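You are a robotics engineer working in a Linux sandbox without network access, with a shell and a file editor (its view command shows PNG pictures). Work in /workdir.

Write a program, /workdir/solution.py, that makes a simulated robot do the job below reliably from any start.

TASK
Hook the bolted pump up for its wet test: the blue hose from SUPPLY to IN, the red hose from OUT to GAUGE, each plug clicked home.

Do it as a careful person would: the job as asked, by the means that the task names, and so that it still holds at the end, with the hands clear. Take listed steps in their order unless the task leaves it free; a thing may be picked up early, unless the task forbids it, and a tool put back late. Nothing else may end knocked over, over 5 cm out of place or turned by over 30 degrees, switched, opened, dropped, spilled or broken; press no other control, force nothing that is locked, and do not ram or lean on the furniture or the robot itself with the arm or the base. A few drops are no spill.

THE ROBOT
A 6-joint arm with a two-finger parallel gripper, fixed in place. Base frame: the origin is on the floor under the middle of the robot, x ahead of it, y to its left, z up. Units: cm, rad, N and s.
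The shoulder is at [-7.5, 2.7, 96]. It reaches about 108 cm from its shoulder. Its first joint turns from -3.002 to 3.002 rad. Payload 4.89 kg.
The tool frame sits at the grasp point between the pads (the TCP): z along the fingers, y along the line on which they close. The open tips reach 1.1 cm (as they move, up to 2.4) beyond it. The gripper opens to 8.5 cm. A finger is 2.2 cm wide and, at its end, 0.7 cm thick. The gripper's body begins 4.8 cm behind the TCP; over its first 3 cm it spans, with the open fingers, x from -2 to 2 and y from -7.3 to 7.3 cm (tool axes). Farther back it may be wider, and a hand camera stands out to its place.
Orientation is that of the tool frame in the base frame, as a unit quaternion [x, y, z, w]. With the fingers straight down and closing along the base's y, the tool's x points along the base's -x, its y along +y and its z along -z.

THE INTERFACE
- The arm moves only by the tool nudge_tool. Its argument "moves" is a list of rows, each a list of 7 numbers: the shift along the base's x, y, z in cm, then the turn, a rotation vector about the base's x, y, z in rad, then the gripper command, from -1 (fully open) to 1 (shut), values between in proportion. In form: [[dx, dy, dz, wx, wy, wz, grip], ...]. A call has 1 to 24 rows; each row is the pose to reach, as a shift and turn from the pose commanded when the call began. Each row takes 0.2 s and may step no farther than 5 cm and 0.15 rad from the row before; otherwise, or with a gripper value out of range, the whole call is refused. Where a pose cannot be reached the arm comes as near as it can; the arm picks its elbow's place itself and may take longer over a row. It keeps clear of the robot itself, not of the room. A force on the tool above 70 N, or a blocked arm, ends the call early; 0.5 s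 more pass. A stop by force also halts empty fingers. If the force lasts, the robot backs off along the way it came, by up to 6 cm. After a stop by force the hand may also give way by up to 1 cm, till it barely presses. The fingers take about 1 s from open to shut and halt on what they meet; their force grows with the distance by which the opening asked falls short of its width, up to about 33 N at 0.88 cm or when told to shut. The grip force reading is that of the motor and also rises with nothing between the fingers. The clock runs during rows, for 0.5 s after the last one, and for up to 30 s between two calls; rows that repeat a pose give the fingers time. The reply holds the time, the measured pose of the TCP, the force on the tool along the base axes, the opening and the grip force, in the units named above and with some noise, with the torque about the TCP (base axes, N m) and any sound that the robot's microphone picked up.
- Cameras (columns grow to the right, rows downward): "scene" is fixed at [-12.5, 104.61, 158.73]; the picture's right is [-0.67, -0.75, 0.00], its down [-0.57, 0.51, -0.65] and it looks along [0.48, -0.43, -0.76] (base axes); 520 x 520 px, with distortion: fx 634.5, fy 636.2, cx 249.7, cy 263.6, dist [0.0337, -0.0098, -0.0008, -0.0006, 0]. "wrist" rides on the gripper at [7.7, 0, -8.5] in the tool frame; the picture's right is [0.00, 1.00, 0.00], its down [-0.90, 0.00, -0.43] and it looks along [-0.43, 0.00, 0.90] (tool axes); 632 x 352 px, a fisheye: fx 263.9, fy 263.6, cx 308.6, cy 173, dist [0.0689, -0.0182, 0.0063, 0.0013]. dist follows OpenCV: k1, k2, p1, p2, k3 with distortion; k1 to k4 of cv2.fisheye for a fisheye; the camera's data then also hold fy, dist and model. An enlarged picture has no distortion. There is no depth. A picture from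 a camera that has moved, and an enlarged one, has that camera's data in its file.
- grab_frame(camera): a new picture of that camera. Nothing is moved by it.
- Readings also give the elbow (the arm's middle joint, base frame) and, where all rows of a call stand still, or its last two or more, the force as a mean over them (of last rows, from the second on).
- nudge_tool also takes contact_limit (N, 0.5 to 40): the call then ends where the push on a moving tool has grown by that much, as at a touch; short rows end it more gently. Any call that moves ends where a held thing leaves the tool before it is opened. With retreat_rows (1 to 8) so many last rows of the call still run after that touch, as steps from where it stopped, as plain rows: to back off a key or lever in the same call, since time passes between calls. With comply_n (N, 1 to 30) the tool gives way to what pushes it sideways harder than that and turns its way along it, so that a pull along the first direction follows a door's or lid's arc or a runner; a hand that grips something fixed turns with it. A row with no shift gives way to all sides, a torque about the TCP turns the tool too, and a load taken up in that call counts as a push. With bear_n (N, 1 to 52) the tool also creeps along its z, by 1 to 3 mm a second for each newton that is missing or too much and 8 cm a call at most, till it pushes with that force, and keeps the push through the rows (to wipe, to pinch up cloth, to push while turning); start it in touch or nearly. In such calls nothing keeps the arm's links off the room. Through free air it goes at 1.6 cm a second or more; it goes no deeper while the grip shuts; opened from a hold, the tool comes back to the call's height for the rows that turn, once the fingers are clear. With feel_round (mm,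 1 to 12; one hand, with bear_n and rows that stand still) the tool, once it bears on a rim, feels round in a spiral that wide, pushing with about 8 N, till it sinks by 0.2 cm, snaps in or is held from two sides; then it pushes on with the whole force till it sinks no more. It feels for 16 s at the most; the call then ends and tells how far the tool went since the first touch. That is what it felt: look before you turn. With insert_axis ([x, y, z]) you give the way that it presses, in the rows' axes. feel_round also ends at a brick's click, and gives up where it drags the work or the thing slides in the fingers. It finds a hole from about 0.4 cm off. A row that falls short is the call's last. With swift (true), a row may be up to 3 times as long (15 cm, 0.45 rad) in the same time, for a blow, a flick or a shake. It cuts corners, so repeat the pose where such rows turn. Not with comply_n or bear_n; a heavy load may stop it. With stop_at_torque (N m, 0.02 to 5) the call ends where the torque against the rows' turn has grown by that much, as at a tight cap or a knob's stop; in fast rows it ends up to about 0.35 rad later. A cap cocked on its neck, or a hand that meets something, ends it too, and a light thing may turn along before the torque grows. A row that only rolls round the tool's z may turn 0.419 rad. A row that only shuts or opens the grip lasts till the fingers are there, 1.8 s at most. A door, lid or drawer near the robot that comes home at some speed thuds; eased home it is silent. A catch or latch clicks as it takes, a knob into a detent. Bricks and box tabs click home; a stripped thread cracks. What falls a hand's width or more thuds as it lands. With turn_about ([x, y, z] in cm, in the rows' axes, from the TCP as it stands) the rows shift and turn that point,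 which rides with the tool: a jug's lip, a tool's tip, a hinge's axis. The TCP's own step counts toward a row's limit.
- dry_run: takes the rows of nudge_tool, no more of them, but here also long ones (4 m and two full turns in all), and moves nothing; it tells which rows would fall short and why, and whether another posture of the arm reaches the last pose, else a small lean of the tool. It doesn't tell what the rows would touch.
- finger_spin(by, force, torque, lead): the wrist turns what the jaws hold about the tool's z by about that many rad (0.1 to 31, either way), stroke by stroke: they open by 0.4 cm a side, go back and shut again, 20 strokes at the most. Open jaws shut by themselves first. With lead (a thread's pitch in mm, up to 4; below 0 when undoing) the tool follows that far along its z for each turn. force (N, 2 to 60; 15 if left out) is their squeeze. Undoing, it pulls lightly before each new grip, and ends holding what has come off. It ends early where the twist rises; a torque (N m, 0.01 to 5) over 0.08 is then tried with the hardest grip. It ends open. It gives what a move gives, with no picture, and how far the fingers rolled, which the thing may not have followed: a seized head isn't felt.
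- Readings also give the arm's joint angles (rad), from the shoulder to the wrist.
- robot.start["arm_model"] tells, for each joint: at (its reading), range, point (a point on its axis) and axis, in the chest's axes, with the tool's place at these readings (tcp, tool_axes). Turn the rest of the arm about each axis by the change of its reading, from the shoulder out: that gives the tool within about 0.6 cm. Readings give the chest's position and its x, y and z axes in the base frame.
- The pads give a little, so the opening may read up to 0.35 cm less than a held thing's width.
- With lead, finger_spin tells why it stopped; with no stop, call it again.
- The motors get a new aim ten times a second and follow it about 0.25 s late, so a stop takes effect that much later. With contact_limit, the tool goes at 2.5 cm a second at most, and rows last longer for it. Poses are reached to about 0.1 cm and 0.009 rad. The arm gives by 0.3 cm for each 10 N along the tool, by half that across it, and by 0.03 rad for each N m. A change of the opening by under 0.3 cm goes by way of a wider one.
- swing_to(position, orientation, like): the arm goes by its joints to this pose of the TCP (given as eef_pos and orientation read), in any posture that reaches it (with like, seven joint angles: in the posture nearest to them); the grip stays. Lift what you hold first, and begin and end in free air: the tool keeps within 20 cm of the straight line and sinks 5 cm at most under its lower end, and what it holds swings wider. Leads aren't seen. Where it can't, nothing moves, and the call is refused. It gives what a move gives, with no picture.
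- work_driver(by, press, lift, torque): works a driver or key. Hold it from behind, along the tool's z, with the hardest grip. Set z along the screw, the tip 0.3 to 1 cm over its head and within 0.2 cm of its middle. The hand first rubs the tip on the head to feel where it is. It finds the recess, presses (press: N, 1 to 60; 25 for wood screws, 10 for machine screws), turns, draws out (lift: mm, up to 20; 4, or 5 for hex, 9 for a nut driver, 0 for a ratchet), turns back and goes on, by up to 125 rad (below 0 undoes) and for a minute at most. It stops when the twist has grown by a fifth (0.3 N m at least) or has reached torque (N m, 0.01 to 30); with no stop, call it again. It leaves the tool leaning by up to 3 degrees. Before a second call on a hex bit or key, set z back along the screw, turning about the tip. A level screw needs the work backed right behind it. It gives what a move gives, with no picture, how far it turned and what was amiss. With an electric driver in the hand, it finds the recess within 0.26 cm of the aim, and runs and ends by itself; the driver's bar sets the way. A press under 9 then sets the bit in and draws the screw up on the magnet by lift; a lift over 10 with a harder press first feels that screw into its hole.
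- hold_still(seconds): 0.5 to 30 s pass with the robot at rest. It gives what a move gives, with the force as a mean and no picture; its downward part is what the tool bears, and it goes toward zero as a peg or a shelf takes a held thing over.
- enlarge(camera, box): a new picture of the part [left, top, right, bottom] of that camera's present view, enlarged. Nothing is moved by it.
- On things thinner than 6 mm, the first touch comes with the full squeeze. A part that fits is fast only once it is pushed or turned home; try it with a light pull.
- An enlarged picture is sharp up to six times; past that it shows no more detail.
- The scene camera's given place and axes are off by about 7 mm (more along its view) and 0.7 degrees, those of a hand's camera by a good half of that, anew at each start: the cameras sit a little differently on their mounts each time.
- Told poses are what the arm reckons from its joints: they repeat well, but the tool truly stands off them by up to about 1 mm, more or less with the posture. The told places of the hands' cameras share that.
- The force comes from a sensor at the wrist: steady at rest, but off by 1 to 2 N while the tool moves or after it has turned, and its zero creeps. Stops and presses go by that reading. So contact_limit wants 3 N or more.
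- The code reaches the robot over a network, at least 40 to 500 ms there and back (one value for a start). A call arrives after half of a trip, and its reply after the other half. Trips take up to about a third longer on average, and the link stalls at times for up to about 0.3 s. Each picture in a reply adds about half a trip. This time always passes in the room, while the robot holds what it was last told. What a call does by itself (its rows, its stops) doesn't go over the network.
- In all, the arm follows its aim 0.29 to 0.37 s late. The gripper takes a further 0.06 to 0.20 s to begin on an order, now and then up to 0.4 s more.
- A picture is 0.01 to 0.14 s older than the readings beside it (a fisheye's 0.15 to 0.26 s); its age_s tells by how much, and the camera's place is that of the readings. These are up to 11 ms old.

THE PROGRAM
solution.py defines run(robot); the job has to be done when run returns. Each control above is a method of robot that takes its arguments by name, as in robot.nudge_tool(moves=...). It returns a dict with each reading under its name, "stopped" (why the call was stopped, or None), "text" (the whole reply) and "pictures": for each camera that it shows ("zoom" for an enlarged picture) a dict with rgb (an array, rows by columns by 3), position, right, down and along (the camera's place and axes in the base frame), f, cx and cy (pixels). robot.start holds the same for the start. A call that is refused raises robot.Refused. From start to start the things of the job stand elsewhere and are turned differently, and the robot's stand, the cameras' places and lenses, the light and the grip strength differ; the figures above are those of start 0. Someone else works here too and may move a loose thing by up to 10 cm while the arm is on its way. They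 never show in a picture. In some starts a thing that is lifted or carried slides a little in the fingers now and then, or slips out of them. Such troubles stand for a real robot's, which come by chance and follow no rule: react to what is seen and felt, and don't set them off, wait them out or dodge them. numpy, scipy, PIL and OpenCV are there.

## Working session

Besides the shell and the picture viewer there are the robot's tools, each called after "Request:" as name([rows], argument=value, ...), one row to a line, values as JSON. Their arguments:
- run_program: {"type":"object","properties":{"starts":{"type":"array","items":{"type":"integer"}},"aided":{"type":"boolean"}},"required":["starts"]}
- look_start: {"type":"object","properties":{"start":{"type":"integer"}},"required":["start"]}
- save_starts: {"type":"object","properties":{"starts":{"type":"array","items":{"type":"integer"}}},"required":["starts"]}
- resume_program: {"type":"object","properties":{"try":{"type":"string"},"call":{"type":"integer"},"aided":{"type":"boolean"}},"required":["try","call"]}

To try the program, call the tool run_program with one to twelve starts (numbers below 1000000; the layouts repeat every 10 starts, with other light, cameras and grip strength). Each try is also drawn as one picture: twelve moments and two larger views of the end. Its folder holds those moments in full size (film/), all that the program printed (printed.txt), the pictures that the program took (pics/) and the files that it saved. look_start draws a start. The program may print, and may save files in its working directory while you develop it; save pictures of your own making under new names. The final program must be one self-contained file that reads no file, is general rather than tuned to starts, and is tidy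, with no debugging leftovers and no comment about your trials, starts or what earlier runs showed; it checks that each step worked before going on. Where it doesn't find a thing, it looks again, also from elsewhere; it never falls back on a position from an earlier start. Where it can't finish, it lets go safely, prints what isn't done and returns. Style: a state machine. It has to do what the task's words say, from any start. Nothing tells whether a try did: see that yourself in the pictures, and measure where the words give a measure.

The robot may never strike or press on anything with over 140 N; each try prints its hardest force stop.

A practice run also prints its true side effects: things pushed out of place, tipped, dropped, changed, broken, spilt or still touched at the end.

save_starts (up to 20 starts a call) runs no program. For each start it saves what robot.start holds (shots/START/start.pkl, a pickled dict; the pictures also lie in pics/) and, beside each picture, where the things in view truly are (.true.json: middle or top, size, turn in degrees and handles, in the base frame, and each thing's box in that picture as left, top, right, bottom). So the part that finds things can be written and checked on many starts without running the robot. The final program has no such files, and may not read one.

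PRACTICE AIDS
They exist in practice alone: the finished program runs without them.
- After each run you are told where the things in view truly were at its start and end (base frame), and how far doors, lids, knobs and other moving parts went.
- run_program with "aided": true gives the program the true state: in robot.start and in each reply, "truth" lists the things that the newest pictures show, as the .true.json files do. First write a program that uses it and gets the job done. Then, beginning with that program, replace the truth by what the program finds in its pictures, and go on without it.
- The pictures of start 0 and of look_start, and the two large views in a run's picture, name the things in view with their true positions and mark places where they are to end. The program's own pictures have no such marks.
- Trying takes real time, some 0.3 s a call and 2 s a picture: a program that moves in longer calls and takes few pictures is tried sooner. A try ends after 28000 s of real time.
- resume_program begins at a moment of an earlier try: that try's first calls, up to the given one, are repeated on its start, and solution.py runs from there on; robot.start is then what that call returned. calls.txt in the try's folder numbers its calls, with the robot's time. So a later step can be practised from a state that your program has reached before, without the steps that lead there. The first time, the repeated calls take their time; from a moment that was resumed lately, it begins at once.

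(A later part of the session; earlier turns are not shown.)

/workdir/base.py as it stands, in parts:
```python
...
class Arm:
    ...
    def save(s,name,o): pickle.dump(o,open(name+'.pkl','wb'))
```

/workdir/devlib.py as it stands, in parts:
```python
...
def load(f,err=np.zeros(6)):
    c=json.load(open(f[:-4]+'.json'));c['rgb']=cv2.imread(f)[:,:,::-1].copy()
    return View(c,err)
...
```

Request:
run_program(starts=[1001,1011,1031,1041,71,31,1051,1061,1002,1008], aided=true)

```text
start 1001: the program ran to its end; ended at 376 s after 168 calls; force stops 0; side effects: none; picture: runs/071_start1001/film.png
truly, at the start (base frame, cm): blue test hose middle [34.0, 33.1, 74.5]; blue hose plug middle [27.3, 40.8, 74.8], turned 48.0 degrees; blue hose plug middle [33.8, 45.5, 74.8], turned 50.0 degrees; red test hose middle [22.1, 74.0, 74.5]; red hose plug middle [22.8, 62.5, 74.8], turned 34.0 degrees; red hose plug middle [30.1, 65.7, 74.8], turned 34.0 degrees
truly, at the end (base frame, cm): blue test hose middle [42.1, 44.4, 95.8]; blue hose plug middle [41.0, 37.3, 85.9], turned 58.0 degrees; blue hose plug middle [41.0, 54.1, 85.9], turned -59.0 degrees; red test hose middle [41.4, 76.3, 96.3]; red hose plug middle [41.0, 84.7, 85.9], turned 171.0 degrees; red hose plug middle [40.9, 67.9, 85.9], turned -139.0 degrees

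start 1011: the program ran to its end; ended at 642 s after 266 calls; force stops 0; side effects: none; picture: runs/071_start1011/film.png
truly, at the start (base frame, cm): blue test hose middle [34.0, 33.1, 74.5]; blue hose plug middle [27.3, 40.8, 74.8], turned 48.0 degrees; blue hose plug middle [33.8, 45.5, 74.8], turned 50.0 degrees; red test hose middle [22.1, 74.0, 74.5]; red hose plug middle [22.8, 62.5, 74.8], turned 34.0 degrees; red hose plug middle [30.1, 65.7, 74.8], turned 34.0 degrees
truly, at the end (base frame, cm): blue test hose middle [43.3, 45.2, 95.3]; blue hose plug middle [41.0, 37.3, 85.9], turned 143.0 degrees; blue hose plug middle [41.0, 54.1, 85.9], turned -5.0 degrees; red test hose middle [41.5, 76.3, 96.3]; red hose plug middle [41.0, 84.7, 85.9], turned -178.0 degrees; red hose plug middle [41.0, 67.9, 85.9], turned -140.0 degrees; piston middle [37.0, 2.4, 74.8], turned -90.0 degrees; piston middle [37.0, -2.3, 74.8], turned -90.0 degrees; wobble plate middle [28.0, -4.0, 74.6], turned -90.0 degrees
[180.5] swivel ('blue', 'IN')
[261.9] swivel ('blue', 'IN')
[336.9] fetch ('blue', 'IN')

start 1031: the program ran to its end; ended at 549 s after 217 calls; force stops 0; side effects: none; picture: runs/071_start1031/film.png
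truly, at the start (base frame, cm): blue test hose middle [34.0, 33.1, 74.5]; blue hose plug middle [27.3, 40.8, 74.8], turned 48.0 degrees; blue hose plug middle [33.8, 45.5, 74.8], turned 50.0 degrees; red test hose middle [22.1, 74.0, 74.5]; red hose plug middle [22.8, 62.5, 74.8], turned 34.0 degrees; red hose plug middle [30.1, 65.7, 74.8], turned 34.0 degrees; piston middle [37.0, 2.4, 74.8], turned -90.0 degrees; valve plate middle [48.7, -5.0, 74.7], turned -90.0 degrees; piston middle [37.0, -2.3, 74.8], turned -90.0 degrees; wobble plate middle [28.0, -4.0, 74.6], turned -90.0 degrees
truly, at the end (base frame, cm): blue test hose middle [43.8, 45.0, 95.2]; blue hose plug middle [41.0, 37.3, 85.9], turned 119.0 degrees; blue hose plug middle [41.0, 54.1, 85.9], turned 17.0 degrees; red test hose middle [41.7, 76.3, 96.3]; red hose plug middle [41.1, 84.7, 85.9], turned 162.0 degrees; red hose plug middle [41.0, 67.9, 85.9], turned -135.0 degrees
[158.0] swivel ('blue', 'IN')
[211.2] swivel ('blue', 'IN')
[211.2] fetch ('blue', 'IN')

start 1041: the program ran to its end; ended at 366 s after 159 calls; force stops 0; side effects: none; picture: runs/071_start1041/film.png
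truly, at the start (base frame, cm): blue test hose middle [34.0, 33.1, 74.5]; blue hose plug middle [27.3, 40.8, 74.8], turned 48.0 degrees; blue hose plug middle [33.8, 45.5, 74.8], turned 50.0 degrees; red test hose middle [22.1, 74.0, 74.5]; red hose plug middle [22.8, 62.5, 74.8], turned 34.0 degrees; red hose plug middle [30.1, 65.7, 74.8], turned 34.0 degrees
truly, at the end (base frame, cm): blue test hose middle [43.3, 44.4, 95.6]; blue hose plug middle [41.0, 37.3, 85.9], turned 58.0 degrees; blue hose plug middle [41.0, 54.1, 85.9], turned 12.0 degrees; red test hose middle [41.5, 76.4, 96.3]; red hose plug middle [41.0, 84.7, 85.9], turned -180.0 degrees; red hose plug middle [41.0, 67.9, 85.9], turned -140.0 degrees

start 71: the program ran to its end; ended at 368 s after 159 calls; force stops 0; side effects: none; picture: runs/071_start71/film.png
truly, at the start (base frame, cm): blue test hose middle [34.0, 33.1, 74.5]; blue hose plug middle [27.3, 40.8, 74.8], turned 48.0 degrees; blue hose plug middle [33.8, 45.5, 74.8], turned 50.0 degrees; red test hose middle [22.1, 74.0, 74.5]; red hose plug middle [22.8, 62.5, 74.8], turned 34.0 degrees; red hose plug middle [30.1, 65.7, 74.8], turned 34.0 degrees
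truly, at the end (base frame, cm): blue test hose middle [42.5, 44.4, 95.8]; blue hose plug middle [41.0, 37.3, 85.9], turned 64.0 degrees; blue hose plug middle [41.0, 54.1, 85.9], turned -38.0 degrees; red test hose middle [41.6, 76.4, 96.3]; red hose plug middle [41.0, 84.7, 85.9], turned 174.0 degrees; red hose plug middle [41.0, 67.9, 85.9], turned -137.0 degrees; piston middle [37.0, 2.4, 74.8], turned -90.0 degrees; wobble plate middle [28.0, -4.0, 74.6], turned -90.0 degrees

start 31: the program ran to its end; ended at 394 s after 161 calls; force stops 0; side effects: none; picture: runs/071_start31/film.png
truly, at the start (base frame, cm): blue test hose middle [34.0, 33.1, 74.5]; blue hose plug middle [27.3, 40.8, 74.8], turned 48.0 degrees; blue hose plug middle [33.8, 45.5, 74.8], turned 50.0 degrees; red test hose middle [22.1, 74.0, 74.5]; red hose plug middle [22.8, 62.5, 74.8], turned 34.0 degrees; red hose plug middle [30.1, 65.7, 74.8], turned 34.0 degrees; valve plate middle [48.7, -5.0, 74.7], turned -90.0 degrees; piston middle [37.0, 2.4, 74.8], turned -90.0 degrees
truly, at the end (base frame, cm): blue test hose middle [43.3, 44.4, 95.6]; blue hose plug middle [41.0, 37.3, 85.9], turned 63.0 degrees; blue hose plug middle [41.0, 54.1, 85.9], turned -3.0 degrees; red test hose middle [41.6, 76.4, 96.3]; red hose plug middle [41.0, 84.7, 85.9], turned -179.0 degrees; red hose plug middle [41.0, 67.9, 85.9], turned -139.0 degrees

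start 1051: the program ran to its end; ended at 347 s after 158 calls; force stops 0; side effects: none; picture: runs/071_start1051/film.png
truly, at the start (base frame, cm): blue test hose middle [34.0, 33.1, 74.5]; blue hose plug middle [27.3, 40.8, 74.8], turned 48.0 degrees; blue hose plug middle [33.8, 45.5, 74.8], turned 50.0 degrees; red test hose middle [22.1, 74.0, 74.5]; red hose plug middle [22.8, 62.5, 74.8], turned 34.0 degrees; red hose plug middle [30.1, 65.7, 74.8], turned 34.0 degrees
truly, at the end (base frame, cm): blue test hose middle [43.2, 44.4, 95.6]; blue hose plug middle [41.0, 37.3, 85.9], turned 64.0 degrees; blue hose plug middle [41.0, 54.1, 85.9], turned 0.0 degrees; red test hose middle [41.5, 76.4, 96.3]; red hose plug middle [41.0, 84.7, 85.9], turned -177.0 degrees; red hose plug middle [41.0, 67.9, 85.9], turned -139.0 degrees; piston middle [37.0, 2.4, 74.8], turned -90.0 degrees; wobble plate middle [28.0, -4.0, 74.6], turned -90.0 degrees

start 1061: the program ran to its end; ended at 407 s after 179 calls; force stops 0; side effects: none; picture: runs/071_start1061/film.png
truly, at the start (base frame, cm): blue test hose middle [34.0, 33.1, 74.5]; blue hose plug middle [27.3, 40.8, 74.8], turned 48.0 degrees; blue hose plug middle [33.8, 45.5, 74.8], turned 50.0 degrees; red test hose middle [22.1, 74.0, 74.5]; red hose plug middle [22.8, 62.5, 74.8], turned 34.0 degrees; red hose plug middle [30.1, 65.7, 74.8], turned 34.0 degrees
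truly, at the end (base frame, cm): blue test hose middle [42.6, 44.4, 95.7]; blue hose plug middle [41.0, 37.3, 85.9], turned 66.0 degrees; blue hose plug middle [41.0, 54.1, 85.9], turned -39.0 degrees; red test hose middle [41.4, 76.3, 96.3]; red hose plug middle [41.0, 84.7, 85.9], turned -177.0 degrees; red hose plug middle [41.0, 67.9, 85.9], turned -140.0 degrees; wobble plate middle [28.0, -4.0, 74.6], turned -90.0 degrees
CARRY: a move was stopped: stopped in row 3: the held thing left the tool; the commanded pose is now the measured one

start 1002: the program ran to its end; ended at 483 s after 183 calls; force stops 0; side effects: none; picture: runs/071_start1002/film.png
truly, at the start (base frame, cm): blue test hose middle [37.9, 38.7, 74.5]; blue hose plug middle [30.7, 47.5, 74.8], turned 37.0 degrees; blue hose plug middle [38.1, 50.5, 74.8], turned 38.0 degrees; red test hose middle [36.6, 89.4, 74.5]; red hose plug middle [28.8, 80.8, 74.8], turned -12.0 degrees; red hose plug middle [36.3, 77.8, 74.8], turned -12.0 degrees
truly, at the end (base frame, cm): blue test hose middle [46.7, 50.5, 96.2]; blue hose plug middle [46.0, 42.3, 85.9], turned 54.0 degrees; blue hose plug middle [46.0, 59.1, 85.9], turned -14.0 degrees; red test hose middle [46.7, 81.4, 96.3]; red hose plug middle [46.0, 89.7, 85.9], turned -179.0 degrees; red hose plug middle [46.0, 72.9, 85.9], turned -139.0 degrees
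[265.3] relay ('red', 'OUT')

start 1008: the program ran to its end; ended at 492 s after 189 calls; force stops 0; side effects: none; picture: runs/071_start1008/film.png
truly, at the start (base frame, cm): blue test hose middle [46.6, 28.4, 74.5]; blue hose plug middle [41.4, 38.8, 74.8], turned 16.0 degrees; blue hose plug middle [49.4, 39.7, 74.8], turned 17.0 degrees; red test hose middle [39.2, 82.9, 74.5]; red hose plug middle [41.1, 71.4, 74.8], turned 40.0 degrees; red hose plug middle [48.1, 75.4, 74.8], turned 40.0 degrees
truly, at the end (base frame, cm): blue test hose middle [56.5, 45.9, 96.3]; blue hose plug middle [56.0, 37.3, 85.9], turned 59.0 degrees; blue hose plug middle [56.0, 54.1, 85.9], turned 6.0 degrees; red test hose middle [56.6, 76.4, 96.3]; red hose plug middle [56.0, 84.7, 85.9], turned 177.0 degrees; red hose plug middle [56.0, 67.9, 85.9], turned -130.0 degrees
[275.8] relay ('red', 'OUT')
```

```bash
cd /workdir && cat src/b_view.py src/c_sockets.py; cat src/*.py > solution.py; awk 'length>120' solution.py; python -c "import solution"; grep -n -i -E "open\(|pickle|truth|start [0-9]|trial|debug" solution.py
```

```text
# ---------------------------------------------------------------- pictures

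class View:
    """An enlarged (distortion-free) picture with the pose of its camera."""

    def __init__(self, picture, mount_error=np.zeros(6)):
        self.rgb = np.asarray(picture["rgb"], np.float32)
        self.f = picture["f"]
        self.centre = np.array([picture["cx"], picture["cy"]])
        self.told_position = np.array(picture["position"], float)
        self.told_axes = frame(picture["along"], picture["right"])
        self.correct(mount_error)

    def correct(self, mount_error):
        """Allow for the shift and turn (camera axes) by which the camera sits off its told place."""
        self.position = self.told_position + self.told_axes @ mount_error[:3]
        self.axes = self.told_axes @ turn(mount_error[3:])

    def depth(self, points):
        return (points - self.position) @ self.axes[:, 2]

    def project(self, points):
        local = (points - self.position) @ self.axes
        return self.centre + self.f * local[..., :2] / np.maximum(local[..., 2:], 1e-3)

    def rays(self, pixels):
        flat = (np.asarray(pixels, float) - self.centre) / self.f
        return unit(flat @ self.axes[:, :2].T + self.axes[:, 2])

    def on_level(self, pixels, z):
        rays = self.rays(pixels)
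        return self.position + rays * (z - self.position[2]) / np.minimum(rays[..., 2:], -1e-3)

    def contains(self, pixels, margin=0.0):
        size = np.array(self.rgb.shape[1::-1]) - 1
        return np.all((pixels >= margin) & (pixels <= size - margin), axis=-1)


def sample(image, pixels):
    """Values of an image at an array of (column, row) places; zero outside it."""
    grid = np.clip(pixels, -1e4, 1e4).astype(np.float32).reshape(pixels.shape[0], -1, 2)
    values = cv2.remap(image, grid, None, cv2.INTER_LINEAR, borderMode=cv2.BORDER_CONSTANT)
    return values.reshape(pixels.shape[:-1] + image.shape[2:])


def blur(image, sigma):
    return cv2.GaussianBlur(image, (0, 0), sigma)


def peaks(score, threshold, size):
    """(column, row) of the local maxima of a score image, best first."""
    top = (score > threshold) & (score == ndimage.maximum_filter(score, size))
    spots = cv2.connectedComponentsWithStats(top.astype(np.uint8))[3][1:]
    return sorted(spots, key=lambda s: -score[int(round(s[1])), int(round(s[0]))])


def meeting_point(origins, rays):
    """The point nearest to all rays, and by how much each ray misses it."""
    across = np.eye(3) - rays[:, :, None] * rays[:, None, :]
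    point = np.linalg.lstsq(across.sum(0), np.einsum("nij,nj->i", across, origins), rcond=None)[0]
    return point, length(np.cross(point - origins, rays))


# ---------------------------------------------------------------- finding the sockets

def circle(count):
    angles = np.arange(count) * 2 * np.pi / count
    return np.column_stack([np.cos(angles), np.sin(angles), np.zeros(count)])


def brass_rings(view, z):
    """Where the things that look like a level brass ring round a dark bore would be, if at the height z."""
    per_cm, half = 12, 42
    corner = view.on_level(view.centre, z) - [half, half, 0]
    steps = np.arange(2 * half * per_cm) / per_cm
    level = corner + np.stack(np.broadcast_arrays(steps[None, :], steps[:, None], 0.0), axis=-1)
    plan = blur(sample(view.rgb, view.project(level)), 0.7)
    red = plan[..., 0]
    warmth = (red - plan[..., 2]) / (red + 10)
    ring = np.zeros((2 * per_cm + 1,) * 2, np.uint8)
    cv2.circle(ring, (per_cm, per_cm), round(0.8 * per_cm), 1)
    dimmest = cv2.erode(red, ring)
    score = (dimmest - blur(red, 1.2)) / (dimmest + 20)
    score[cv2.erode(warmth, ring) < 0.2] = 0
    return [corner + np.append(spot, 0) / per_cm for spot in peaks(score, 0.2, 2 * per_cm)[:12]]


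def next_spot(spots, visited, leads):
    """The index of an unvisited spot near a lead that has had few looks and isn't far from most other leads."""
    gaps = length(spots[:, None] - leads)
    astray = np.maximum(length(leads - np.median(leads, axis=0)) - 35, 0)
    costs = (gaps + astray + 8 * (gaps[visited] < 18).sum(0)).min(1)
    costs[visited] = np.inf
    return costs.argmin()


def socket_candidates(sightings, z):
    """Places near the height z where rays of several pictures meet, with the count of those rays."""
    if len(sightings) < 2:
        return []
    origins, rays = map(np.array, zip(*sightings))
    found = []
    for i, j in itertools.combinations(range(len(rays)), 2):
        if length(origins[i] - origins[j]) < 4:
            continue
        point, miss = meeting_point(origins[[i, j]], rays[[i, j]])
        if miss.max() < 0.4 and abs(point[2] - z) < 6:
            agree = length(np.cross(point - origins, rays)) < 0.5
            found.append((meeting_point(origins[agree], rays[agree])[0], agree.sum()))
    distinct = []
    for point, votes in sorted(found, key=lambda f: -f[1]):
        if all(length(point - other) > 1.5 for other, _ in distinct):
            distinct.append((point, votes))
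    return distinct


def socket_row(candidates):
    """Name the six sockets: three pairs (tank, pump, gauge stand) side by side at one height."""
    def pairs(span):
        return [(a, b) for a, b in itertools.permutations(candidates, 2)
                if np.cross(a[0], b[0])[2] > 0 and abs(length(b[0] - a[0]) - span) < 0.8]

    best, best_votes = None, 0
    for tank, pump, stand in itertools.product(pairs(MANIFOLD_SPAN), pairs(PUMP_SPAN), pairs(MANIFOLD_SPAN)):
        points, votes = map(np.array, zip(*tank, *pump, *stand))
        gaps = np.diff(points, axis=0)
        in_line = np.all(unit(gaps) @ unit(gaps[2]) > 0.85)
        side_by_side = all(11 < length(gap) < 26 for gap in gaps[1::2])
        if in_line and side_by_side and np.ptp(points[:, 2]) < 2 and votes.sum() > best_votes:
            best, best_votes = dict(zip(SOCKET_NAMES, points)), votes.sum()
    return best


def rim_of(view, guess):
    """Where a close picture shows the middle of a socket's rim, with the distance that its size gives."""
    per_cm, half = 50, 2.6
    steps = np.arange(-half, half, 1 / per_cm)
    level = guess + np.stack(np.broadcast_arrays(steps[None, :], steps[:, None], 0.0), axis=-1)
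    plan = blur(sample(blur(view.rgb, 0.8), view.project(level)), 1.0)
    ring = np.zeros((2 * per_cm + 1,) * 2, np.float32)
    cv2.circle(ring, (per_cm, per_cm), round(0.82 * per_cm), 1, round(0.28 * per_cm))
    mean, square = (cv2.filter2D(plan ** power, -1, ring / ring.sum()) for power in (1, 2))
    unevenness = np.sqrt(np.maximum(square - mean ** 2, 0).sum(-1))
    spots = peaks((mean - blur(plan, 0.15 * per_cm))[..., 1] / (unevenness + 6), 1.0, per_cm)
    if not spots:
        return None
    middle, radius = spots[0] / per_cm, SOCKET_RADIUS
    spokes = circle(120)[:, :2]
    for reach in (0.2, 0.1, 0.06):
        radii = radius + np.arange(-reach, reach, 0.01)
        profiles = sample(plan, (middle + spokes[:, None] * radii[:, None]) * per_cm)
        slope = length(ndimage.gaussian_filter1d(profiles, 1.5, axis=1, order=1, mode="nearest"))
        edge = middle + spokes * radii[slope.argmax(1), None]
        fit = least_squares(lambda c: length(edge - c[:2]) - c[2], [*middle, radius], loss="cauchy", f_scale=0.015)
        middle, radius = fit.x[:2], fit.x[2]
    if np.mean(np.abs(fit.fun) < 0.025) < 0.6 or abs(radius / SOCKET_RADIUS - 1) > 0.15:
        return None
    seen = guess + np.append(middle - half, 0) - view.position
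    return view.position + seen * SOCKET_RADIUS / radius


def adjust(sockets, sightings):
    """Fit the sockets' places and the camera's mounting error to sightings from many wrist angles.

    A sighting is (socket name, view, the rim's middle in that camera's axes).
    """
    def misfit(x):
        places = dict(zip(sockets, x[6:].reshape(-1, 3)))
        errors = [x[:3] / [0.4, 0.4, 1.0], x[3:6] / 0.006]
        errors += [(places[name] - sockets[name]) / 10 for name in sockets]
        for name, view, local in sightings:
            view.correct(x[:6])
            error = (places[name] - view.position) @ view.axes - local
            errors.append((error - 0.6 * unit(local) * (error @ unit(local))) / 0.05)
        return np.concatenate(errors)

    fit = least_squares(misfit, np.concatenate([np.zeros(6), *sockets.values()]), loss="soft_l1", f_scale=2.0)
    return dict(zip(sockets, fit.x[6:].reshape(-1, 3))), fit.x[:6]


326:            possible = bench.is_open(points) & (points[:, 2] < bench.top + 15)
422:    return points[(sure | (np.sum(coloured & alone, axis=0) >= 2)) & bench.is_open(points)]
646:    def is_open(self, points):
```

Request:
run_program(starts=[200,201,202,203,204,205,206,207,208,209])

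```text
start 200: the program ran to its end; ended at 429 s after 189 calls; force stops 0; side effects: none; picture: runs/072_start200/film.png
truly, at the start (base frame, cm): blue test hose middle [26.5, 46.8, 74.5]; blue hose plug middle [23.0, 57.8, 74.8], turned 7.0 degrees; blue hose plug middle [31.0, 57.5, 74.8], turned 8.0 degrees; red test hose middle [25.3, 88.4, 74.5]; red hose plug middle [23.4, 77.0, 74.8], turned 21.0 degrees; red hose plug middle [31.3, 78.5, 74.8], turned 21.0 degrees; piston middle [37.0, 12.4, 74.8], turned -90.0 degrees; piston middle [37.0, 7.7, 74.8], turned -90.0 degrees; valve plate middle [48.7, 5.0, 74.7], turned -90.0 degrees; wobble plate middle [28.0, 6.0, 74.6], turned -90.0 degrees; drive housing middle [38.7, -7.0, 75.2], turned -90.0 degrees; diaphragm middle [49.7, -7.0, 74.5], turned -90.0 degrees
truly, at the end (base frame, cm): blue test hose middle [41.6, 55.8, 96.3]; blue hose plug middle [41.0, 47.3, 85.9], turned 53.0 degrees; blue hose plug middle [41.0, 64.1, 85.9], turned -17.0 degrees; red test hose middle [41.4, 86.4, 96.3]; red hose plug middle [41.0, 94.7, 85.9], turned -175.0 degrees; red hose plug middle [41.0, 77.9, 85.9], turned -139.0 degrees
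blue plug in SUPPLY: clicked home
blue plug in IN: clicked home
red plug in OUT: clicked home
red plug in GAUGE: clicked home

start 201: the program ran to its end; ended at 377 s after 160 calls; force stops 0; side effects: none; picture: runs/072_start201/film.png
truly, at the start (base frame, cm): blue test hose middle [34.0, 33.1, 74.5]; blue hose plug middle [27.3, 40.8, 74.8], turned 48.0 degrees; blue hose plug middle [33.8, 45.5, 74.8], turned 50.0 degrees; red test hose middle [22.1, 74.0, 74.5]; red hose plug middle [22.8, 62.5, 74.8], turned 34.0 degrees; red hose plug middle [30.1, 65.7, 74.8], turned 34.0 degrees
truly, at the end (base frame, cm): blue test hose middle [42.9, 44.3, 95.7]; blue hose plug middle [41.0, 37.3, 85.9], turned 59.0 degrees; blue hose plug middle [41.0, 54.1, 85.9], turned -12.0 degrees; red test hose middle [41.6, 76.4, 96.3]; red hose plug middle [41.0, 84.7, 85.9], turned 177.0 degrees; red hose plug middle [41.0, 67.9, 85.9], turned -138.0 degrees
blue plug in SUPPLY: clicked home
blue plug in IN: clicked home
red plug in OUT: clicked home
red plug in GAUGE: clicked home

start 202: the program ran to its end; ended at 441 s after 185 calls; force stops 0; side effects: none; picture: runs/072_start202/film.png
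truly, at the start (base frame, cm): blue test hose middle [37.9, 38.7, 74.5]; blue hose plug middle [30.7, 47.5, 74.8], turned 37.0 degrees; blue hose plug middle [38.1, 50.4, 74.8], turned 38.0 degrees; red test hose middle [36.7, 89.4, 74.5]; red hose plug middle [28.9, 80.8, 74.8], turned -12.0 degrees; red hose plug middle [36.3, 77.8, 74.8], turned -12.0 degrees; piston middle [42.0, 7.4, 74.8], turned -90.0 degrees; piston middle [42.0, 2.7, 74.8], turned -90.0 degrees; wobble plate middle [33.0, 1.0, 74.6], turned -90.0 degrees; valve plate middle [53.7, 0.0, 74.7], turned -90.0 degrees
truly, at the end (base frame, cm): blue test hose middle [46.7, 50.6, 96.2]; blue hose plug middle [46.0, 42.3, 85.9], turned 57.0 degrees; blue hose plug middle [46.0, 59.1, 85.9], turned -6.0 degrees; red test hose middle [46.5, 81.4, 96.3]; red hose plug middle [46.0, 89.7, 85.9], turned -177.0 degrees; red hose plug middle [46.0, 72.9, 85.9], turned -139.0 degrees
blue plug in SUPPLY: clicked home
blue plug in IN: clicked home
red plug in OUT: clicked home
red plug in GAUGE: clicked home

start 203: the program ran to its end; ended at 392 s after 161 calls; force stops 0; side effects: none; picture: runs/072_start203/film.png
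truly, at the start (base frame, cm): blue test hose middle [31.6, 48.9, 74.5]; blue hose plug middle [23.0, 56.7, 74.8], turned 37.0 degrees; blue hose plug middle [30.1, 60.4, 74.8], turned 38.0 degrees; red test hose middle [29.5, 80.7, 74.5]; red hose plug middle [22.3, 71.6, 74.8], turned -8.0 degrees; red hose plug middle [29.9, 69.1, 74.8], turned -8.0 degrees
truly, at the end (base frame, cm): blue test hose middle [41.6, 50.9, 96.3]; blue hose plug middle [41.0, 42.3, 85.9], turned 60.0 degrees; blue hose plug middle [41.0, 59.1, 85.9], turned -3.0 degrees; red test hose middle [41.5, 81.4, 96.3]; red hose plug middle [41.0, 89.7, 85.9], turned -176.0 degrees; red hose plug middle [41.0, 72.9, 85.9], turned -141.0 degrees; piston middle [37.0, 7.4, 74.8], turned -90.0 degrees; piston middle [37.0, 2.7, 74.8], turned -90.0 degrees
blue plug in SUPPLY: clicked home
blue plug in IN: clicked home
red plug in OUT: clicked home
red plug in GAUGE: clicked home

start 204: the program ran to its end; ended at 396 s after 160 calls; force stops 0; side effects: none; picture: runs/072_start204/film.png
truly, at the start (base frame, cm): blue test hose middle [31.1, 32.8, 74.5]; blue hose plug middle [26.9, 43.6, 74.8], turned 11.0 degrees; blue hose plug middle [34.9, 43.8, 74.8], turned 12.0 degrees; red test hose middle [28.7, 77.5, 74.5]; red hose plug middle [23.6, 67.1, 74.8], turned 4.0 degrees; red hose plug middle [31.5, 66.2, 74.8], turned 4.0 degrees
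truly, at the end (base frame, cm): blue test hose middle [41.5, 45.8, 96.3]; blue hose plug middle [41.0, 37.3, 85.9], turned 59.0 degrees; blue hose plug middle [41.0, 54.1, 85.9], turned 3.0 degrees; red test hose middle [41.4, 76.3, 96.3]; red hose plug middle [41.0, 84.7, 85.9], turned -178.0 degrees; red hose plug middle [41.0, 67.9, 85.9], turned -139.0 degrees
blue plug in SUPPLY: clicked home
blue plug in IN: clicked home
red plug in OUT: clicked home
red plug in GAUGE: clicked home

start 205: the program ran to its end; ended at 430 s after 191 calls; force stops 0; side effects: none; picture: runs/072_start205/film.png
truly, at the start (base frame, cm): blue test hose middle [27.0, 49.2, 74.5]; blue hose plug middle [28.6, 60.6, 74.8], turned -20.0 degrees; blue hose plug middle [35.6, 56.9, 74.8], turned -17.0 degrees; red test hose middle [29.2, 88.7, 74.5]; red hose plug middle [26.3, 77.5, 74.8], turned 16.0 degrees; red hose plug middle [34.2, 78.3, 74.8], turned 16.0 degrees
truly, at the end (base frame, cm): blue test hose middle [46.6, 55.8, 96.3]; blue hose plug middle [46.0, 47.3, 85.9], turned 57.0 degrees; blue hose plug middle [46.0, 64.1, 85.9], turned -14.0 degrees; red test hose middle [46.4, 86.4, 96.3]; red hose plug middle [46.0, 94.7, 85.9], turned -163.0 degrees; red hose plug middle [46.0, 77.9, 85.9], turned -139.0 degrees
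blue plug in SUPPLY: clicked home
blue plug in IN: clicked home
red plug in OUT: clicked home
red plug in GAUGE: clicked home

start 206: the program ran to its end; ended at 405 s after 185 calls; force stops 0; side effects: none; picture: runs/072_start206/film.png
truly, at the start (base frame, cm): blue test hose middle [37.1, 47.8, 74.5]; blue hose plug middle [31.5, 57.9, 74.8], turned 19.0 degrees; blue hose plug middle [39.4, 59.2, 74.8], turned 20.0 degrees; red test hose middle [36.2, 90.7, 74.5]; red hose plug middle [36.6, 79.1, 74.8], turned 32.0 degrees; red hose plug middle [44.0, 82.1, 74.8], turned 32.0 degrees
truly, at the end (base frame, cm): blue test hose middle [51.6, 45.8, 96.3]; blue hose plug middle [51.0, 37.3, 85.9], turned 47.0 degrees; blue hose plug middle [51.0, 54.1, 85.9], turned -12.0 degrees; red test hose middle [51.4, 76.4, 96.3]; red hose plug middle [51.0, 84.7, 85.9], turned 175.0 degrees; red hose plug middle [51.0, 67.9, 85.9], turned -135.0 degrees; wobble plate middle [38.0, -4.0, 74.6], turned -90.0 degrees
blue plug in SUPPLY: clicked home
blue plug in IN: clicked home
red plug in OUT: clicked home
red plug in GAUGE: clicked home

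start 207: the program ran to its end; ended at 494 s after 200 calls; force stops 0; side effects: none; picture: runs/072_start207/film.png
truly, at the start (base frame, cm): blue test hose middle [42.1, 27.8, 74.5]; blue hose plug middle [36.3, 37.4, 74.8], turned 11.0 degrees; blue hose plug middle [44.0, 39.6, 74.8], turned 26.0 degrees; red test hose middle [33.6, 90.3, 74.5]; red hose plug middle [34.2, 78.7, 74.8], turned 33.0 degrees; red hose plug middle [41.5, 81.9, 74.8], turned 34.0 degrees
truly, at the end (base frame, cm): blue test hose middle [51.6, 45.9, 96.3]; blue hose plug middle [51.0, 37.3, 85.9], turned 55.0 degrees; blue hose plug middle [51.0, 54.1, 85.9], turned -1.0 degrees; red test hose middle [51.5, 76.4, 96.3]; red hose plug middle [51.0, 84.7, 85.9], turned 169.0 degrees; red hose plug middle [51.0, 67.9, 85.9], turned -135.0 degrees
CARRY: a move was stopped: stopped in row 8: the held thing left the tool; the commanded pose is now the measured one
blue plug in SUPPLY: clicked home
blue plug in IN: clicked home
red plug in OUT: clicked home
red plug in GAUGE: clicked home

start 208: the program ran to its end; ended at 489 s after 203 calls; force stops 0; side effects: none; picture: runs/072_start208/film.png
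truly, at the start (base frame, cm): blue test hose middle [46.6, 28.4, 74.5]; blue hose plug middle [41.4, 38.8, 74.8], turned 16.0 degrees; blue hose plug middle [49.4, 39.7, 74.8], turned 17.0 degrees; red test hose middle [39.2, 82.9, 74.5]; red hose plug middle [41.1, 71.5, 74.8], turned 40.0 degrees; red hose plug middle [48.1, 75.4, 74.8], turned 40.0 degrees
truly, at the end (base frame, cm): blue test hose middle [56.7, 45.9, 96.3]; blue hose plug middle [56.0, 37.3, 85.9], turned 60.0 degrees; blue hose plug middle [56.0, 54.1, 85.9], turned -16.0 degrees; red test hose middle [56.6, 76.6, 96.3]; red hose plug middle [56.0, 84.7, 85.9], turned 178.0 degrees; red hose plug middle [56.0, 68.0, 85.9], turned -127.0 degrees
CARRY: a move was stopped: stopped in row 9: the held thing left the tool; the commanded pose is now the measured one
blue plug in SUPPLY: clicked home
blue plug in IN: clicked home
red plug in OUT: clicked home
red plug in GAUGE: clicked home

start 209: the program ran to its end; ended at 448 s after 180 calls; force stops 0; side effects: none; picture: runs/072_start209/film.png
truly, at the start (base frame, cm): blue test hose middle [31.0, 35.6, 74.5]; blue hose plug middle [26.9, 46.4, 74.8], turned 10.0 degrees; blue hose plug middle [34.9, 46.5, 74.8], turned 11.0 degrees; red test hose middle [30.6, 84.0, 74.5]; red hose plug middle [27.6, 72.8, 74.8], turned 15.0 degrees; red hose plug middle [35.5, 73.5, 74.8], turned 16.0 degrees; piston middle [42.0, 2.4, 74.8], turned -90.0 degrees
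truly, at the end (base frame, cm): blue test hose middle [46.6, 45.8, 96.3]; blue hose plug middle [46.0, 37.3, 85.9], turned 53.0 degrees; blue hose plug middle [46.0, 54.1, 85.9], turned -6.0 degrees; red test hose middle [46.5, 76.3, 96.3]; red hose plug middle [46.0, 84.7, 85.9], turned 177.0 degrees; red hose plug middle [46.0, 67.9, 85.9], turned -132.0 degrees
blue plug in SUPPLY: clicked home
blue plug in IN: clicked home
red plug in OUT: clicked home
red plug in GAUGE: clicked home
```

View /workdir/runs/072_start208/film.png

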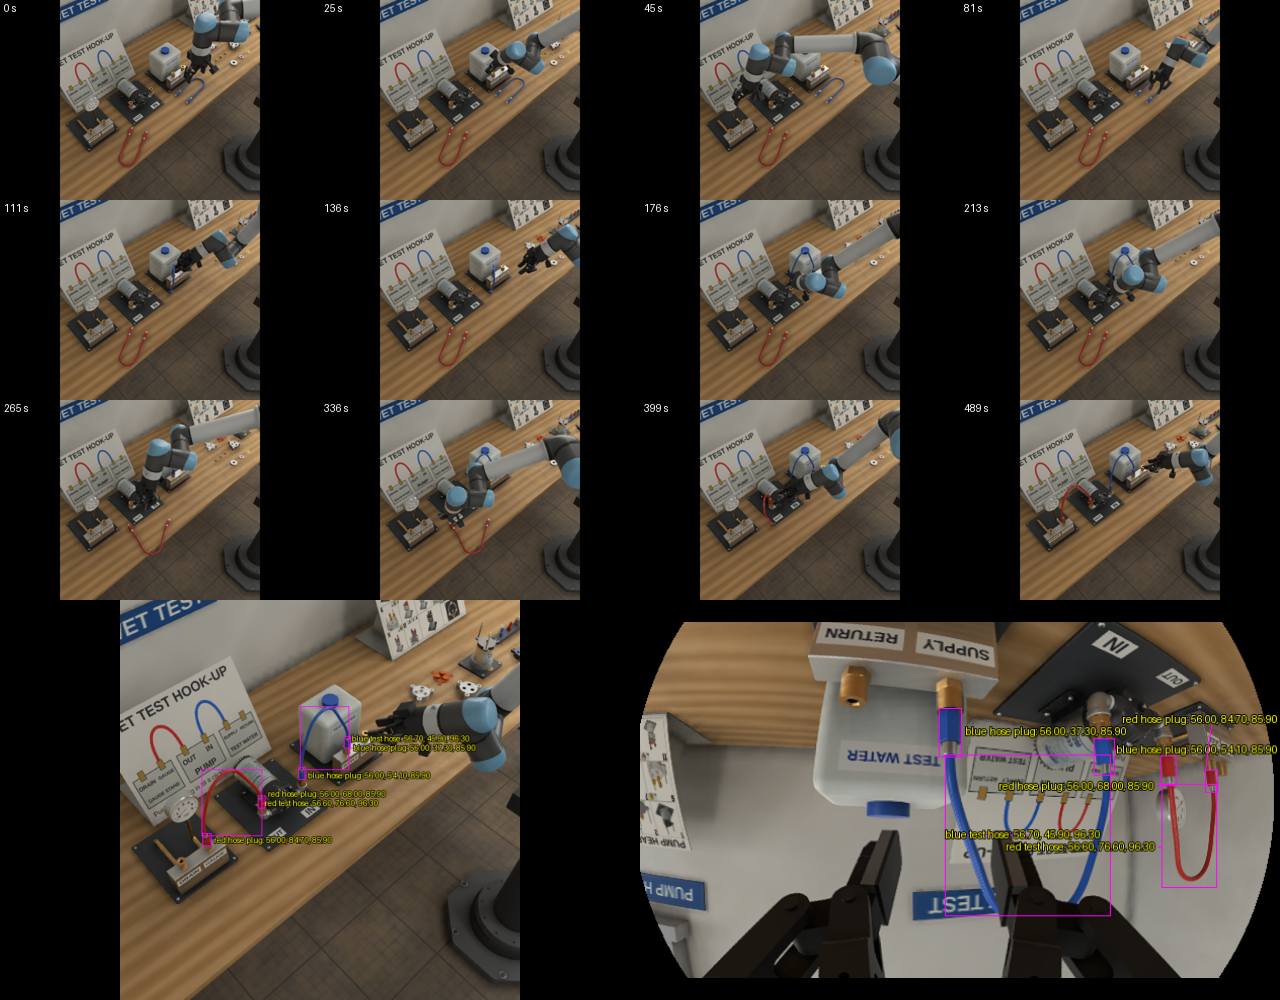

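```bash
cd /workdir && cp solution.py solution_072.py && rm -rf src_backup_c && cp -r src src_backup_c && python - <<'E'
from PIL import Image
import glob
fs=sorted(glob.glob('runs/072_start*/film.png'))
im=Image.open(fs[0]);print(im.size)
E
cat inj3.py | head -60
```

```text
(1280, 1000)
SKIP={'IN','GAUGE'}
_pu=Job.push
def push(self):
    if self.step[1] in SKIP:
        SKIP.discard(self.step[1]);print('SKIP',self.step[1]);self.hand.move(self.at_height(0.15),0.15,rest=2);self.hand.move(self.at_height(0.4),0.15,rest=2)
        return State.RELEASE
    return _pu(self)
Job.push=push
```

Request:
run_program(starts=[310,311,312,313,314,315,316,317,318,319,321,331])

```text
start 310: the program ran to its end; ended at 444 s after 189 calls; force stops 0; side effects: none; picture: runs/073_start310/film.png
truly, at the start (base frame, cm): blue test hose middle [26.5, 46.8, 74.5]; blue hose plug middle [23.0, 57.8, 74.8], turned 7.0 degrees; blue hose plug middle [31.0, 57.5, 74.8], turned 8.0 degrees; red test hose middle [25.3, 88.5, 74.5]; red hose plug middle [23.4, 77.0, 74.8], turned 21.0 degrees; red hose plug middle [31.2, 78.5, 74.8], turned 21.0 degrees
truly, at the end (base frame, cm): blue test hose middle [41.6, 55.9, 96.3]; blue hose plug middle [41.0, 47.3, 85.9], turned 58.0 degrees; blue hose plug middle [41.0, 64.1, 85.9], turned -16.0 degrees; red test hose middle [41.4, 86.4, 96.3]; red hose plug middle [41.0, 94.7, 85.9], turned -170.0 degrees; red hose plug middle [41.0, 77.9, 85.9], turned -140.0 degrees
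blue plug in SUPPLY: clicked home
blue plug in IN: clicked home
red plug in OUT: clicked home
red plug in GAUGE: clicked home

start 311: the program ran to its end; ended at 422 s after 191 calls; force stops 0; side effects: none; picture: runs/073_start311/film.png
truly, at the start (base frame, cm): blue test hose middle [34.0, 33.1, 74.5]; blue hose plug middle [27.3, 40.8, 74.8], turned 48.0 degrees; blue hose plug middle [33.8, 45.5, 74.8], turned 50.0 degrees; red test hose middle [22.1, 74.0, 74.5]; red hose plug middle [22.8, 62.5, 74.8], turned 34.0 degrees; red hose plug middle [30.1, 65.7, 74.8], turned 34.0 degrees
truly, at the end (base frame, cm): blue test hose middle [42.5, 44.4, 95.8]; blue hose plug middle [41.0, 37.3, 85.9], turned 63.0 degrees; blue hose plug middle [41.0, 54.1, 85.9], turned -39.0 degrees; red test hose middle [42.1, 76.6, 96.2]; red hose plug middle [41.0, 84.7, 85.9], turned 162.0 degrees; red hose plug middle [41.0, 67.9, 85.9], turned -140.0 degrees; piston middle [37.0, -2.3, 74.8], turned -90.0 degrees
CARRY: the fingers hold no plug: they are 0.65 cm apart
blue plug in SUPPLY: clicked home
blue plug in IN: clicked home
red plug in OUT: clicked home
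red plug in GAUGE: clicked home

start 312: the program ran to its end; ended at 403 s after 186 calls; force stops 0; side effects: none; picture: runs/073_start312/film.png
truly, at the start (base frame, cm): blue test hose middle [37.9, 38.7, 74.5]; blue hose plug middle [30.7, 47.5, 74.8], turned 37.0 degrees; blue hose plug middle [38.1, 50.5, 74.8], turned 38.0 degrees; red test hose middle [36.6, 89.4, 74.5]; red hose plug middle [28.8, 80.8, 74.8], turned -12.0 degrees; red hose plug middle [36.3, 77.8, 74.8], turned -12.0 degrees; piston middle [42.0, 7.4, 74.8], turned -90.0 degrees; piston middle [42.0, 2.7, 74.8], turned -90.0 degrees; valve plate middle [53.7, 0.0, 74.7], turned -90.0 degrees
truly, at the end (base frame, cm): blue test hose middle [46.7, 50.6, 96.2]; blue hose plug middle [46.0, 42.3, 85.9], turned 54.0 degrees; blue hose plug middle [46.0, 59.1, 85.9], turned 2.0 degrees; red test hose middle [46.5, 81.4, 96.3]; red hose plug middle [46.0, 89.7, 85.9], turned 180.0 degrees; red hose plug middle [46.0, 72.9, 85.9], turned -140.0 degrees; piston middle [42.0, 7.4, 74.8], turned -90.0 degrees
blue plug in SUPPLY: clicked home
blue plug in IN: clicked home
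red plug in OUT: clicked home
red plug in GAUGE: clicked home

start 313: the program ran to its end; ended at 352 s after 163 calls; force stops 0; side effects: none; picture: runs/073_start313/film.png
truly, at the start (base frame, cm): blue test hose middle [31.6, 48.8, 74.5]; blue hose plug middle [23.0, 56.7, 74.8], turned 37.0 degrees; blue hose plug middle [30.1, 60.3, 74.8], turned 38.0 degrees; red test hose middle [29.5, 80.7, 74.5]; red hose plug middle [22.3, 71.6, 74.8], turned -8.0 degrees; red hose plug middle [29.9, 69.1, 74.8], turned -8.0 degrees
truly, at the end (base frame, cm): blue test hose middle [41.5, 50.8, 96.3]; blue hose plug middle [41.0, 42.3, 85.9], turned 59.0 degrees; blue hose plug middle [41.0, 59.1, 85.9], turned -16.0 degrees; red test hose middle [41.5, 81.4, 96.3]; red hose plug middle [41.0, 89.7, 85.9], turned -178.0 degrees; red hose plug middle [41.0, 72.9, 85.9], turned -144.0 degrees; piston middle [37.0, 7.4, 74.8], turned -90.0 degrees
blue plug in SUPPLY: clicked home
blue plug in IN: clicked home
red plug in OUT: clicked home
red plug in GAUGE: clicked home

start 314: the program ran to its end; ended at 355 s after 160 calls; force stops 0; side effects: none; picture: runs/073_start314/film.png
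truly, at the start (base frame, cm): blue test hose middle [31.1, 32.8, 74.5]; blue hose plug middle [26.9, 43.6, 74.8], turned 11.0 degrees; blue hose plug middle [34.9, 43.8, 74.8], turned 12.0 degrees; red test hose middle [28.7, 77.5, 74.5]; red hose plug middle [23.6, 67.1, 74.8], turned 4.0 degrees; red hose plug middle [31.5, 66.2, 74.8], turned 4.0 degrees
truly, at the end (base frame, cm): blue test hose middle [41.4, 45.9, 96.3]; blue hose plug middle [41.0, 37.3, 85.9], turned 55.0 degrees; blue hose plug middle [41.0, 54.1, 85.9], turned 4.0 degrees; red test hose middle [41.5, 76.4, 96.3]; red hose plug middle [41.0, 84.7, 85.9], turned -177.0 degrees; red hose plug middle [41.0, 67.9, 85.9], turned -139.0 degrees
blue plug in SUPPLY: clicked home
blue plug in IN: clicked home
red plug in OUT: clicked home
red plug in GAUGE: clicked home

start 315: the program ran to its end; ended at 469 s after 188 calls; force stops 0; side effects: none; picture: runs/073_start315/film.png
truly, at the start (base frame, cm): blue test hose middle [27.0, 49.2, 74.5]; blue hose plug middle [28.6, 60.6, 74.8], turned -20.0 degrees; blue hose plug middle [35.6, 56.9, 74.8], turned -17.0 degrees; red test hose middle [29.2, 88.7, 74.5]; red hose plug middle [26.3, 77.5, 74.8], turned 16.0 degrees; red hose plug middle [34.2, 78.3, 74.8], turned 16.0 degrees; piston middle [42.0, 12.4, 74.8], turned -90.0 degrees; valve plate middle [53.7, 5.0, 74.7], turned -90.0 degrees; piston middle [42.0, 7.7, 74.8], turned -90.0 degrees
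truly, at the end (base frame, cm): blue test hose middle [46.4, 55.9, 96.3]; blue hose plug middle [46.0, 47.3, 85.9], turned 49.0 degrees; blue hose plug middle [46.0, 64.1, 85.9], turned 5.0 degrees; red test hose middle [46.5, 86.4, 96.3]; red hose plug middle [46.0, 94.7, 85.9], turned 176.0 degrees; red hose plug middle [46.0, 77.9, 85.9], turned -139.0 degrees; piston middle [42.0, 12.4, 74.8], turned -90.0 degrees; piston middle [42.0, 7.7, 74.8], turned -90.0 degrees; wobble plate middle [33.0, 6.0, 74.6], turned -90.0 degrees
blue plug in SUPPLY: clicked home
blue plug in IN: clicked home
red plug in OUT: clicked home
red plug in GAUGE: clicked home

start 316: the program ran to its end; ended at 400 s after 184 calls; force stops 0; side effects: none; picture: runs/073_start316/film.png
truly, at the start (base frame, cm): blue test hose middle [37.1, 47.8, 74.5]; blue hose plug middle [31.5, 57.9, 74.8], turned 19.0 degrees; blue hose plug middle [39.4, 59.2, 74.8], turned 20.0 degrees; red test hose middle [36.2, 90.7, 74.5]; red hose plug middle [36.6, 79.1, 74.8], turned 32.0 degrees; red hose plug middle [44.0, 82.1, 74.8], turned 32.0 degrees
truly, at the end (base frame, cm): blue test hose middle [51.6, 45.9, 96.3]; blue hose plug middle [51.0, 37.3, 85.9], turned 59.0 degrees; blue hose plug middle [51.0, 54.1, 85.9], turned -10.0 degrees; red test hose middle [51.6, 76.4, 96.3]; red hose plug middle [51.0, 84.7, 85.9], turned 175.0 degrees; red hose plug middle [51.0, 67.9, 85.9], turned -135.0 degrees
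blue plug in SUPPLY: clicked home
blue plug in IN: clicked home
red plug in OUT: clicked home
red plug in GAUGE: clicked home

start 317: the program ran to its end; ended at 393 s after 181 calls; force stops 0; side effects: none; picture: runs/073_start317/film.png
truly, at the start (base frame, cm): blue test hose middle [42.1, 27.8, 74.5]; blue hose plug middle [36.3, 37.4, 74.8], turned 11.0 degrees; blue hose plug middle [44.0, 39.6, 74.8], turned 26.0 degrees; red test hose middle [33.6, 90.3, 74.5]; red hose plug middle [34.2, 78.7, 74.8], turned 33.0 degrees; red hose plug middle [41.6, 81.9, 74.8], turned 34.0 degrees; piston middle [47.0, 2.4, 74.8], turned -90.0 degrees; piston middle [47.0, -2.3, 74.8], turned -90.0 degrees; wobble plate middle [38.0, -4.0, 74.6], turned -90.0 degrees; valve plate middle [58.7, -5.0, 74.7], turned -90.0 degrees
truly, at the end (base frame, cm): blue test hose middle [51.4, 45.7, 96.3]; blue hose plug middle [51.0, 37.3, 85.9], turned 58.0 degrees; blue hose plug middle [51.0, 54.1, 85.9], turned 0.0 degrees; red test hose middle [51.3, 76.3, 96.3]; red hose plug middle [51.0, 84.7, 85.9], turned 177.0 degrees; red hose plug middle [51.0, 67.9, 85.9], turned -135.0 degrees
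blue plug in SUPPLY: clicked home
blue plug in IN: clicked home
red plug in OUT: clicked home
red plug in GAUGE: clicked home

start 318: the program ran to its end; ended at 558 s after 210 calls; force stops 0; side effects: none; picture: runs/073_start318/film.png
truly, at the start (base frame, cm): blue test hose middle [46.6, 28.4, 74.5]; blue hose plug middle [41.4, 38.8, 74.8], turned 16.0 degrees; blue hose plug middle [49.4, 39.7, 74.8], turned 17.0 degrees; red test hose middle [39.2, 82.9, 74.5]; red hose plug middle [41.1, 71.4, 74.8], turned 40.0 degrees; red hose plug middle [48.1, 75.4, 74.8], turned 40.0 degrees
truly, at the end (base frame, cm): blue test hose middle [56.6, 45.9, 96.3]; blue hose plug middle [56.0, 37.4, 86.0], turned 26.0 degrees; blue hose plug middle [56.0, 54.1, 85.9], turned -14.0 degrees; red test hose middle [56.5, 76.4, 96.3]; red hose plug middle [56.0, 84.7, 85.9], turned -178.0 degrees; red hose plug middle [56.0, 67.9, 85.9], turned -122.0 degrees
CARRY: the fingers hold no plug: they are 0.67 cm apart
blue plug in SUPPLY: clicked home
blue plug in IN: clicked home
red plug in OUT: clicked home
red plug in GAUGE: clicked home

start 319: the program ran to its end; ended at 390 s after 181 calls; force stops 0; side effects: none; picture: runs/073_start319/film.png
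truly, at the start (base frame, cm): blue test hose middle [31.0, 35.6, 74.5]; blue hose plug middle [26.9, 46.4, 74.8], turned 10.0 degrees; blue hose plug middle [34.9, 46.5, 74.8], turned 11.0 degrees; red test hose middle [30.6, 84.0, 74.5]; red hose plug middle [27.6, 72.8, 74.8], turned 15.0 degrees; red hose plug middle [35.5, 73.5, 74.8], turned 16.0 degrees
truly, at the end (base frame, cm): blue test hose middle [46.6, 45.9, 96.3]; blue hose plug middle [46.0, 37.3, 85.9], turned 57.0 degrees; blue hose plug middle [46.0, 54.1, 85.9], turned -6.0 degrees; red test hose middle [46.6, 76.4, 96.3]; red hose plug middle [46.0, 84.7, 85.9], turned 176.0 degrees; red hose plug middle [46.0, 67.9, 85.9], turned -135.0 degrees
blue plug in SUPPLY: clicked home
blue plug in IN: clicked home
red plug in OUT: clicked home
red plug in GAUGE: clicked home

start 321: the program ran to its end; ended at 431 s after 195 calls; force stops 0; side effects: none; picture: runs/073_start321/film.png
truly, at the start (base frame, cm): blue test hose middle [34.0, 33.1, 74.5]; blue hose plug middle [27.3, 40.8, 74.8], turned 48.0 degrees; blue hose plug middle [33.8, 45.5, 74.8], turned 50.0 degrees; red test hose middle [22.1, 74.0, 74.5]; red hose plug middle [22.8, 62.5, 74.8], turned 34.0 degrees; red hose plug middle [30.1, 65.7, 74.8], turned 34.0 degrees
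truly, at the end (base frame, cm): blue test hose middle [42.0, 44.4, 95.9]; blue hose plug middle [41.0, 37.3, 85.9], turned 59.0 degrees; blue hose plug middle [41.0, 54.1, 86.0], turned -59.0 degrees; red test hose middle [41.8, 76.3, 96.3]; red hose plug middle [41.1, 84.7, 85.9], turned 160.0 degrees; red hose plug middle [41.0, 67.9, 85.9], turned -137.0 degrees
ALIGN: the plug doesn't show clearly between the fingers
blue plug in SUPPLY: clicked home
blue plug in IN: clicked home
red plug in OUT: clicked home
red plug in GAUGE: clicked home

start 331: the program ran to its end; ended at 548 s after 239 calls; force stops 0; side effects: none; picture: runs/073_start331/film.png
truly, at the start (base frame, cm): blue test hose middle [34.0, 33.1, 74.5]; blue hose plug middle [27.3, 40.8, 74.8], turned 48.0 degrees; blue hose plug middle [33.8, 45.5, 74.8], turned 50.0 degrees; red test hose middle [22.1, 74.0, 74.5]; red hose plug middle [22.8, 62.5, 74.8], turned 34.0 degrees; red hose plug middle [30.1, 65.7, 74.8], turned 34.0 degrees
truly, at the end (base frame, cm): blue test hose middle [43.6, 45.0, 95.3]; blue hose plug middle [41.0, 37.3, 85.9], turned 122.0 degrees; blue hose plug middle [41.0, 54.1, 85.9], turned 8.0 degrees; red test hose middle [41.5, 76.4, 96.3]; red hose plug middle [41.0, 84.7, 85.9], turned 174.0 degrees; red hose plug middle [41.0, 67.9, 85.9], turned -139.0 degrees; piston middle [37.0, 2.4, 74.8], turned -90.0 degrees; piston middle [37.0, -2.3, 74.8], turned -90.0 degrees; wobble plate middle [28.0, -4.0, 74.6], turned -90.0 degrees
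CARRY: the fingers hold no plug: they are 0.65 cm apart
blue plug in SUPPLY: clicked home
blue plug in IN: clicked home
red plug in OUT: clicked home
red plug in GAUGE: clicked home
```

```bash
cd /workdir && cmp solution.py runs/073_start331/solution.py && cmp solution.py runs/072_start200/solution.py && echo same && python - <<'E'
from PIL import Image,ImageDraw
import glob,json,numpy as np
fs=sorted(glob.glob('runs/073_start*/film.png'))
m=Image.new('RGB',(1600,1140))
for k,f in enumerate(fs):
    im=Image.open(sorted(glob.glob(f.replace('film.png','film/11_*')))[0]).convert('RGB').resize((400,400)).crop((0,10,400,390))
    ImageDraw.Draw(im).text((5,365),f.split('/')[1],fill='yellow');m.paste(im,(400*(k%4),380*(k//4)))
m.save('v/ends.png')
P=sorted(glob.glob('runs/073_start321/pics/*_zoom.json'));sel=[]
for p in P:
    d=json.load(open(p));pos=np.array(d['position'])
    if min(np.linalg.norm(pos-[41,y,88]) for y in (37.3,54.1,67.9,84.7))<14.5 and pos[2]<93: sel.append(p)
print(sel)
m=Image.new('RGB',(1600,320*((len(sel)+4)//5)))
for k,p in enumerate(sel):
    im=Image.open(p.replace('.json','.png')).convert('RGB').resize((320,320));ImageDraw.Draw(im).text((5,5),p[-14:],fill='yellow');m.paste(im,(320*(k%5),320*(k//5)))
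m.save('v/held321.png')
E
```

```text
same
['runs/073_start321/pics/055_zoom.json', 'runs/073_start321/pics/065_zoom.json', 'runs/073_start321/pics/068_zoom.json', 'runs/073_start321/pics/089_zoom.json', 'runs/073_start321/pics/091_zoom.json', 'runs/073_start321/pics/094_zoom.json', 'runs/073_start321/pics/102_zoom.json', 'runs/073_start321/pics/121_zoom.json', 'runs/073_start321/pics/123_zoom.json', 'runs/073_start321/pics/134_zoom.json', 'runs/073_start321/pics/136_zoom.json', 'runs/073_start321/pics/161_zoom.json', 'runs/073_start321/pics/164_zoom.json', 'runs/073_start321/pics/173_zoom.json', 'runs/073_start321/pics/175_zoom.json', 'runs/073_start321/pics/198_zoom.json', 'runs/073_start321/pics/207_zoom.json', 'runs/073_start321/pics/210_zoom.json']
```

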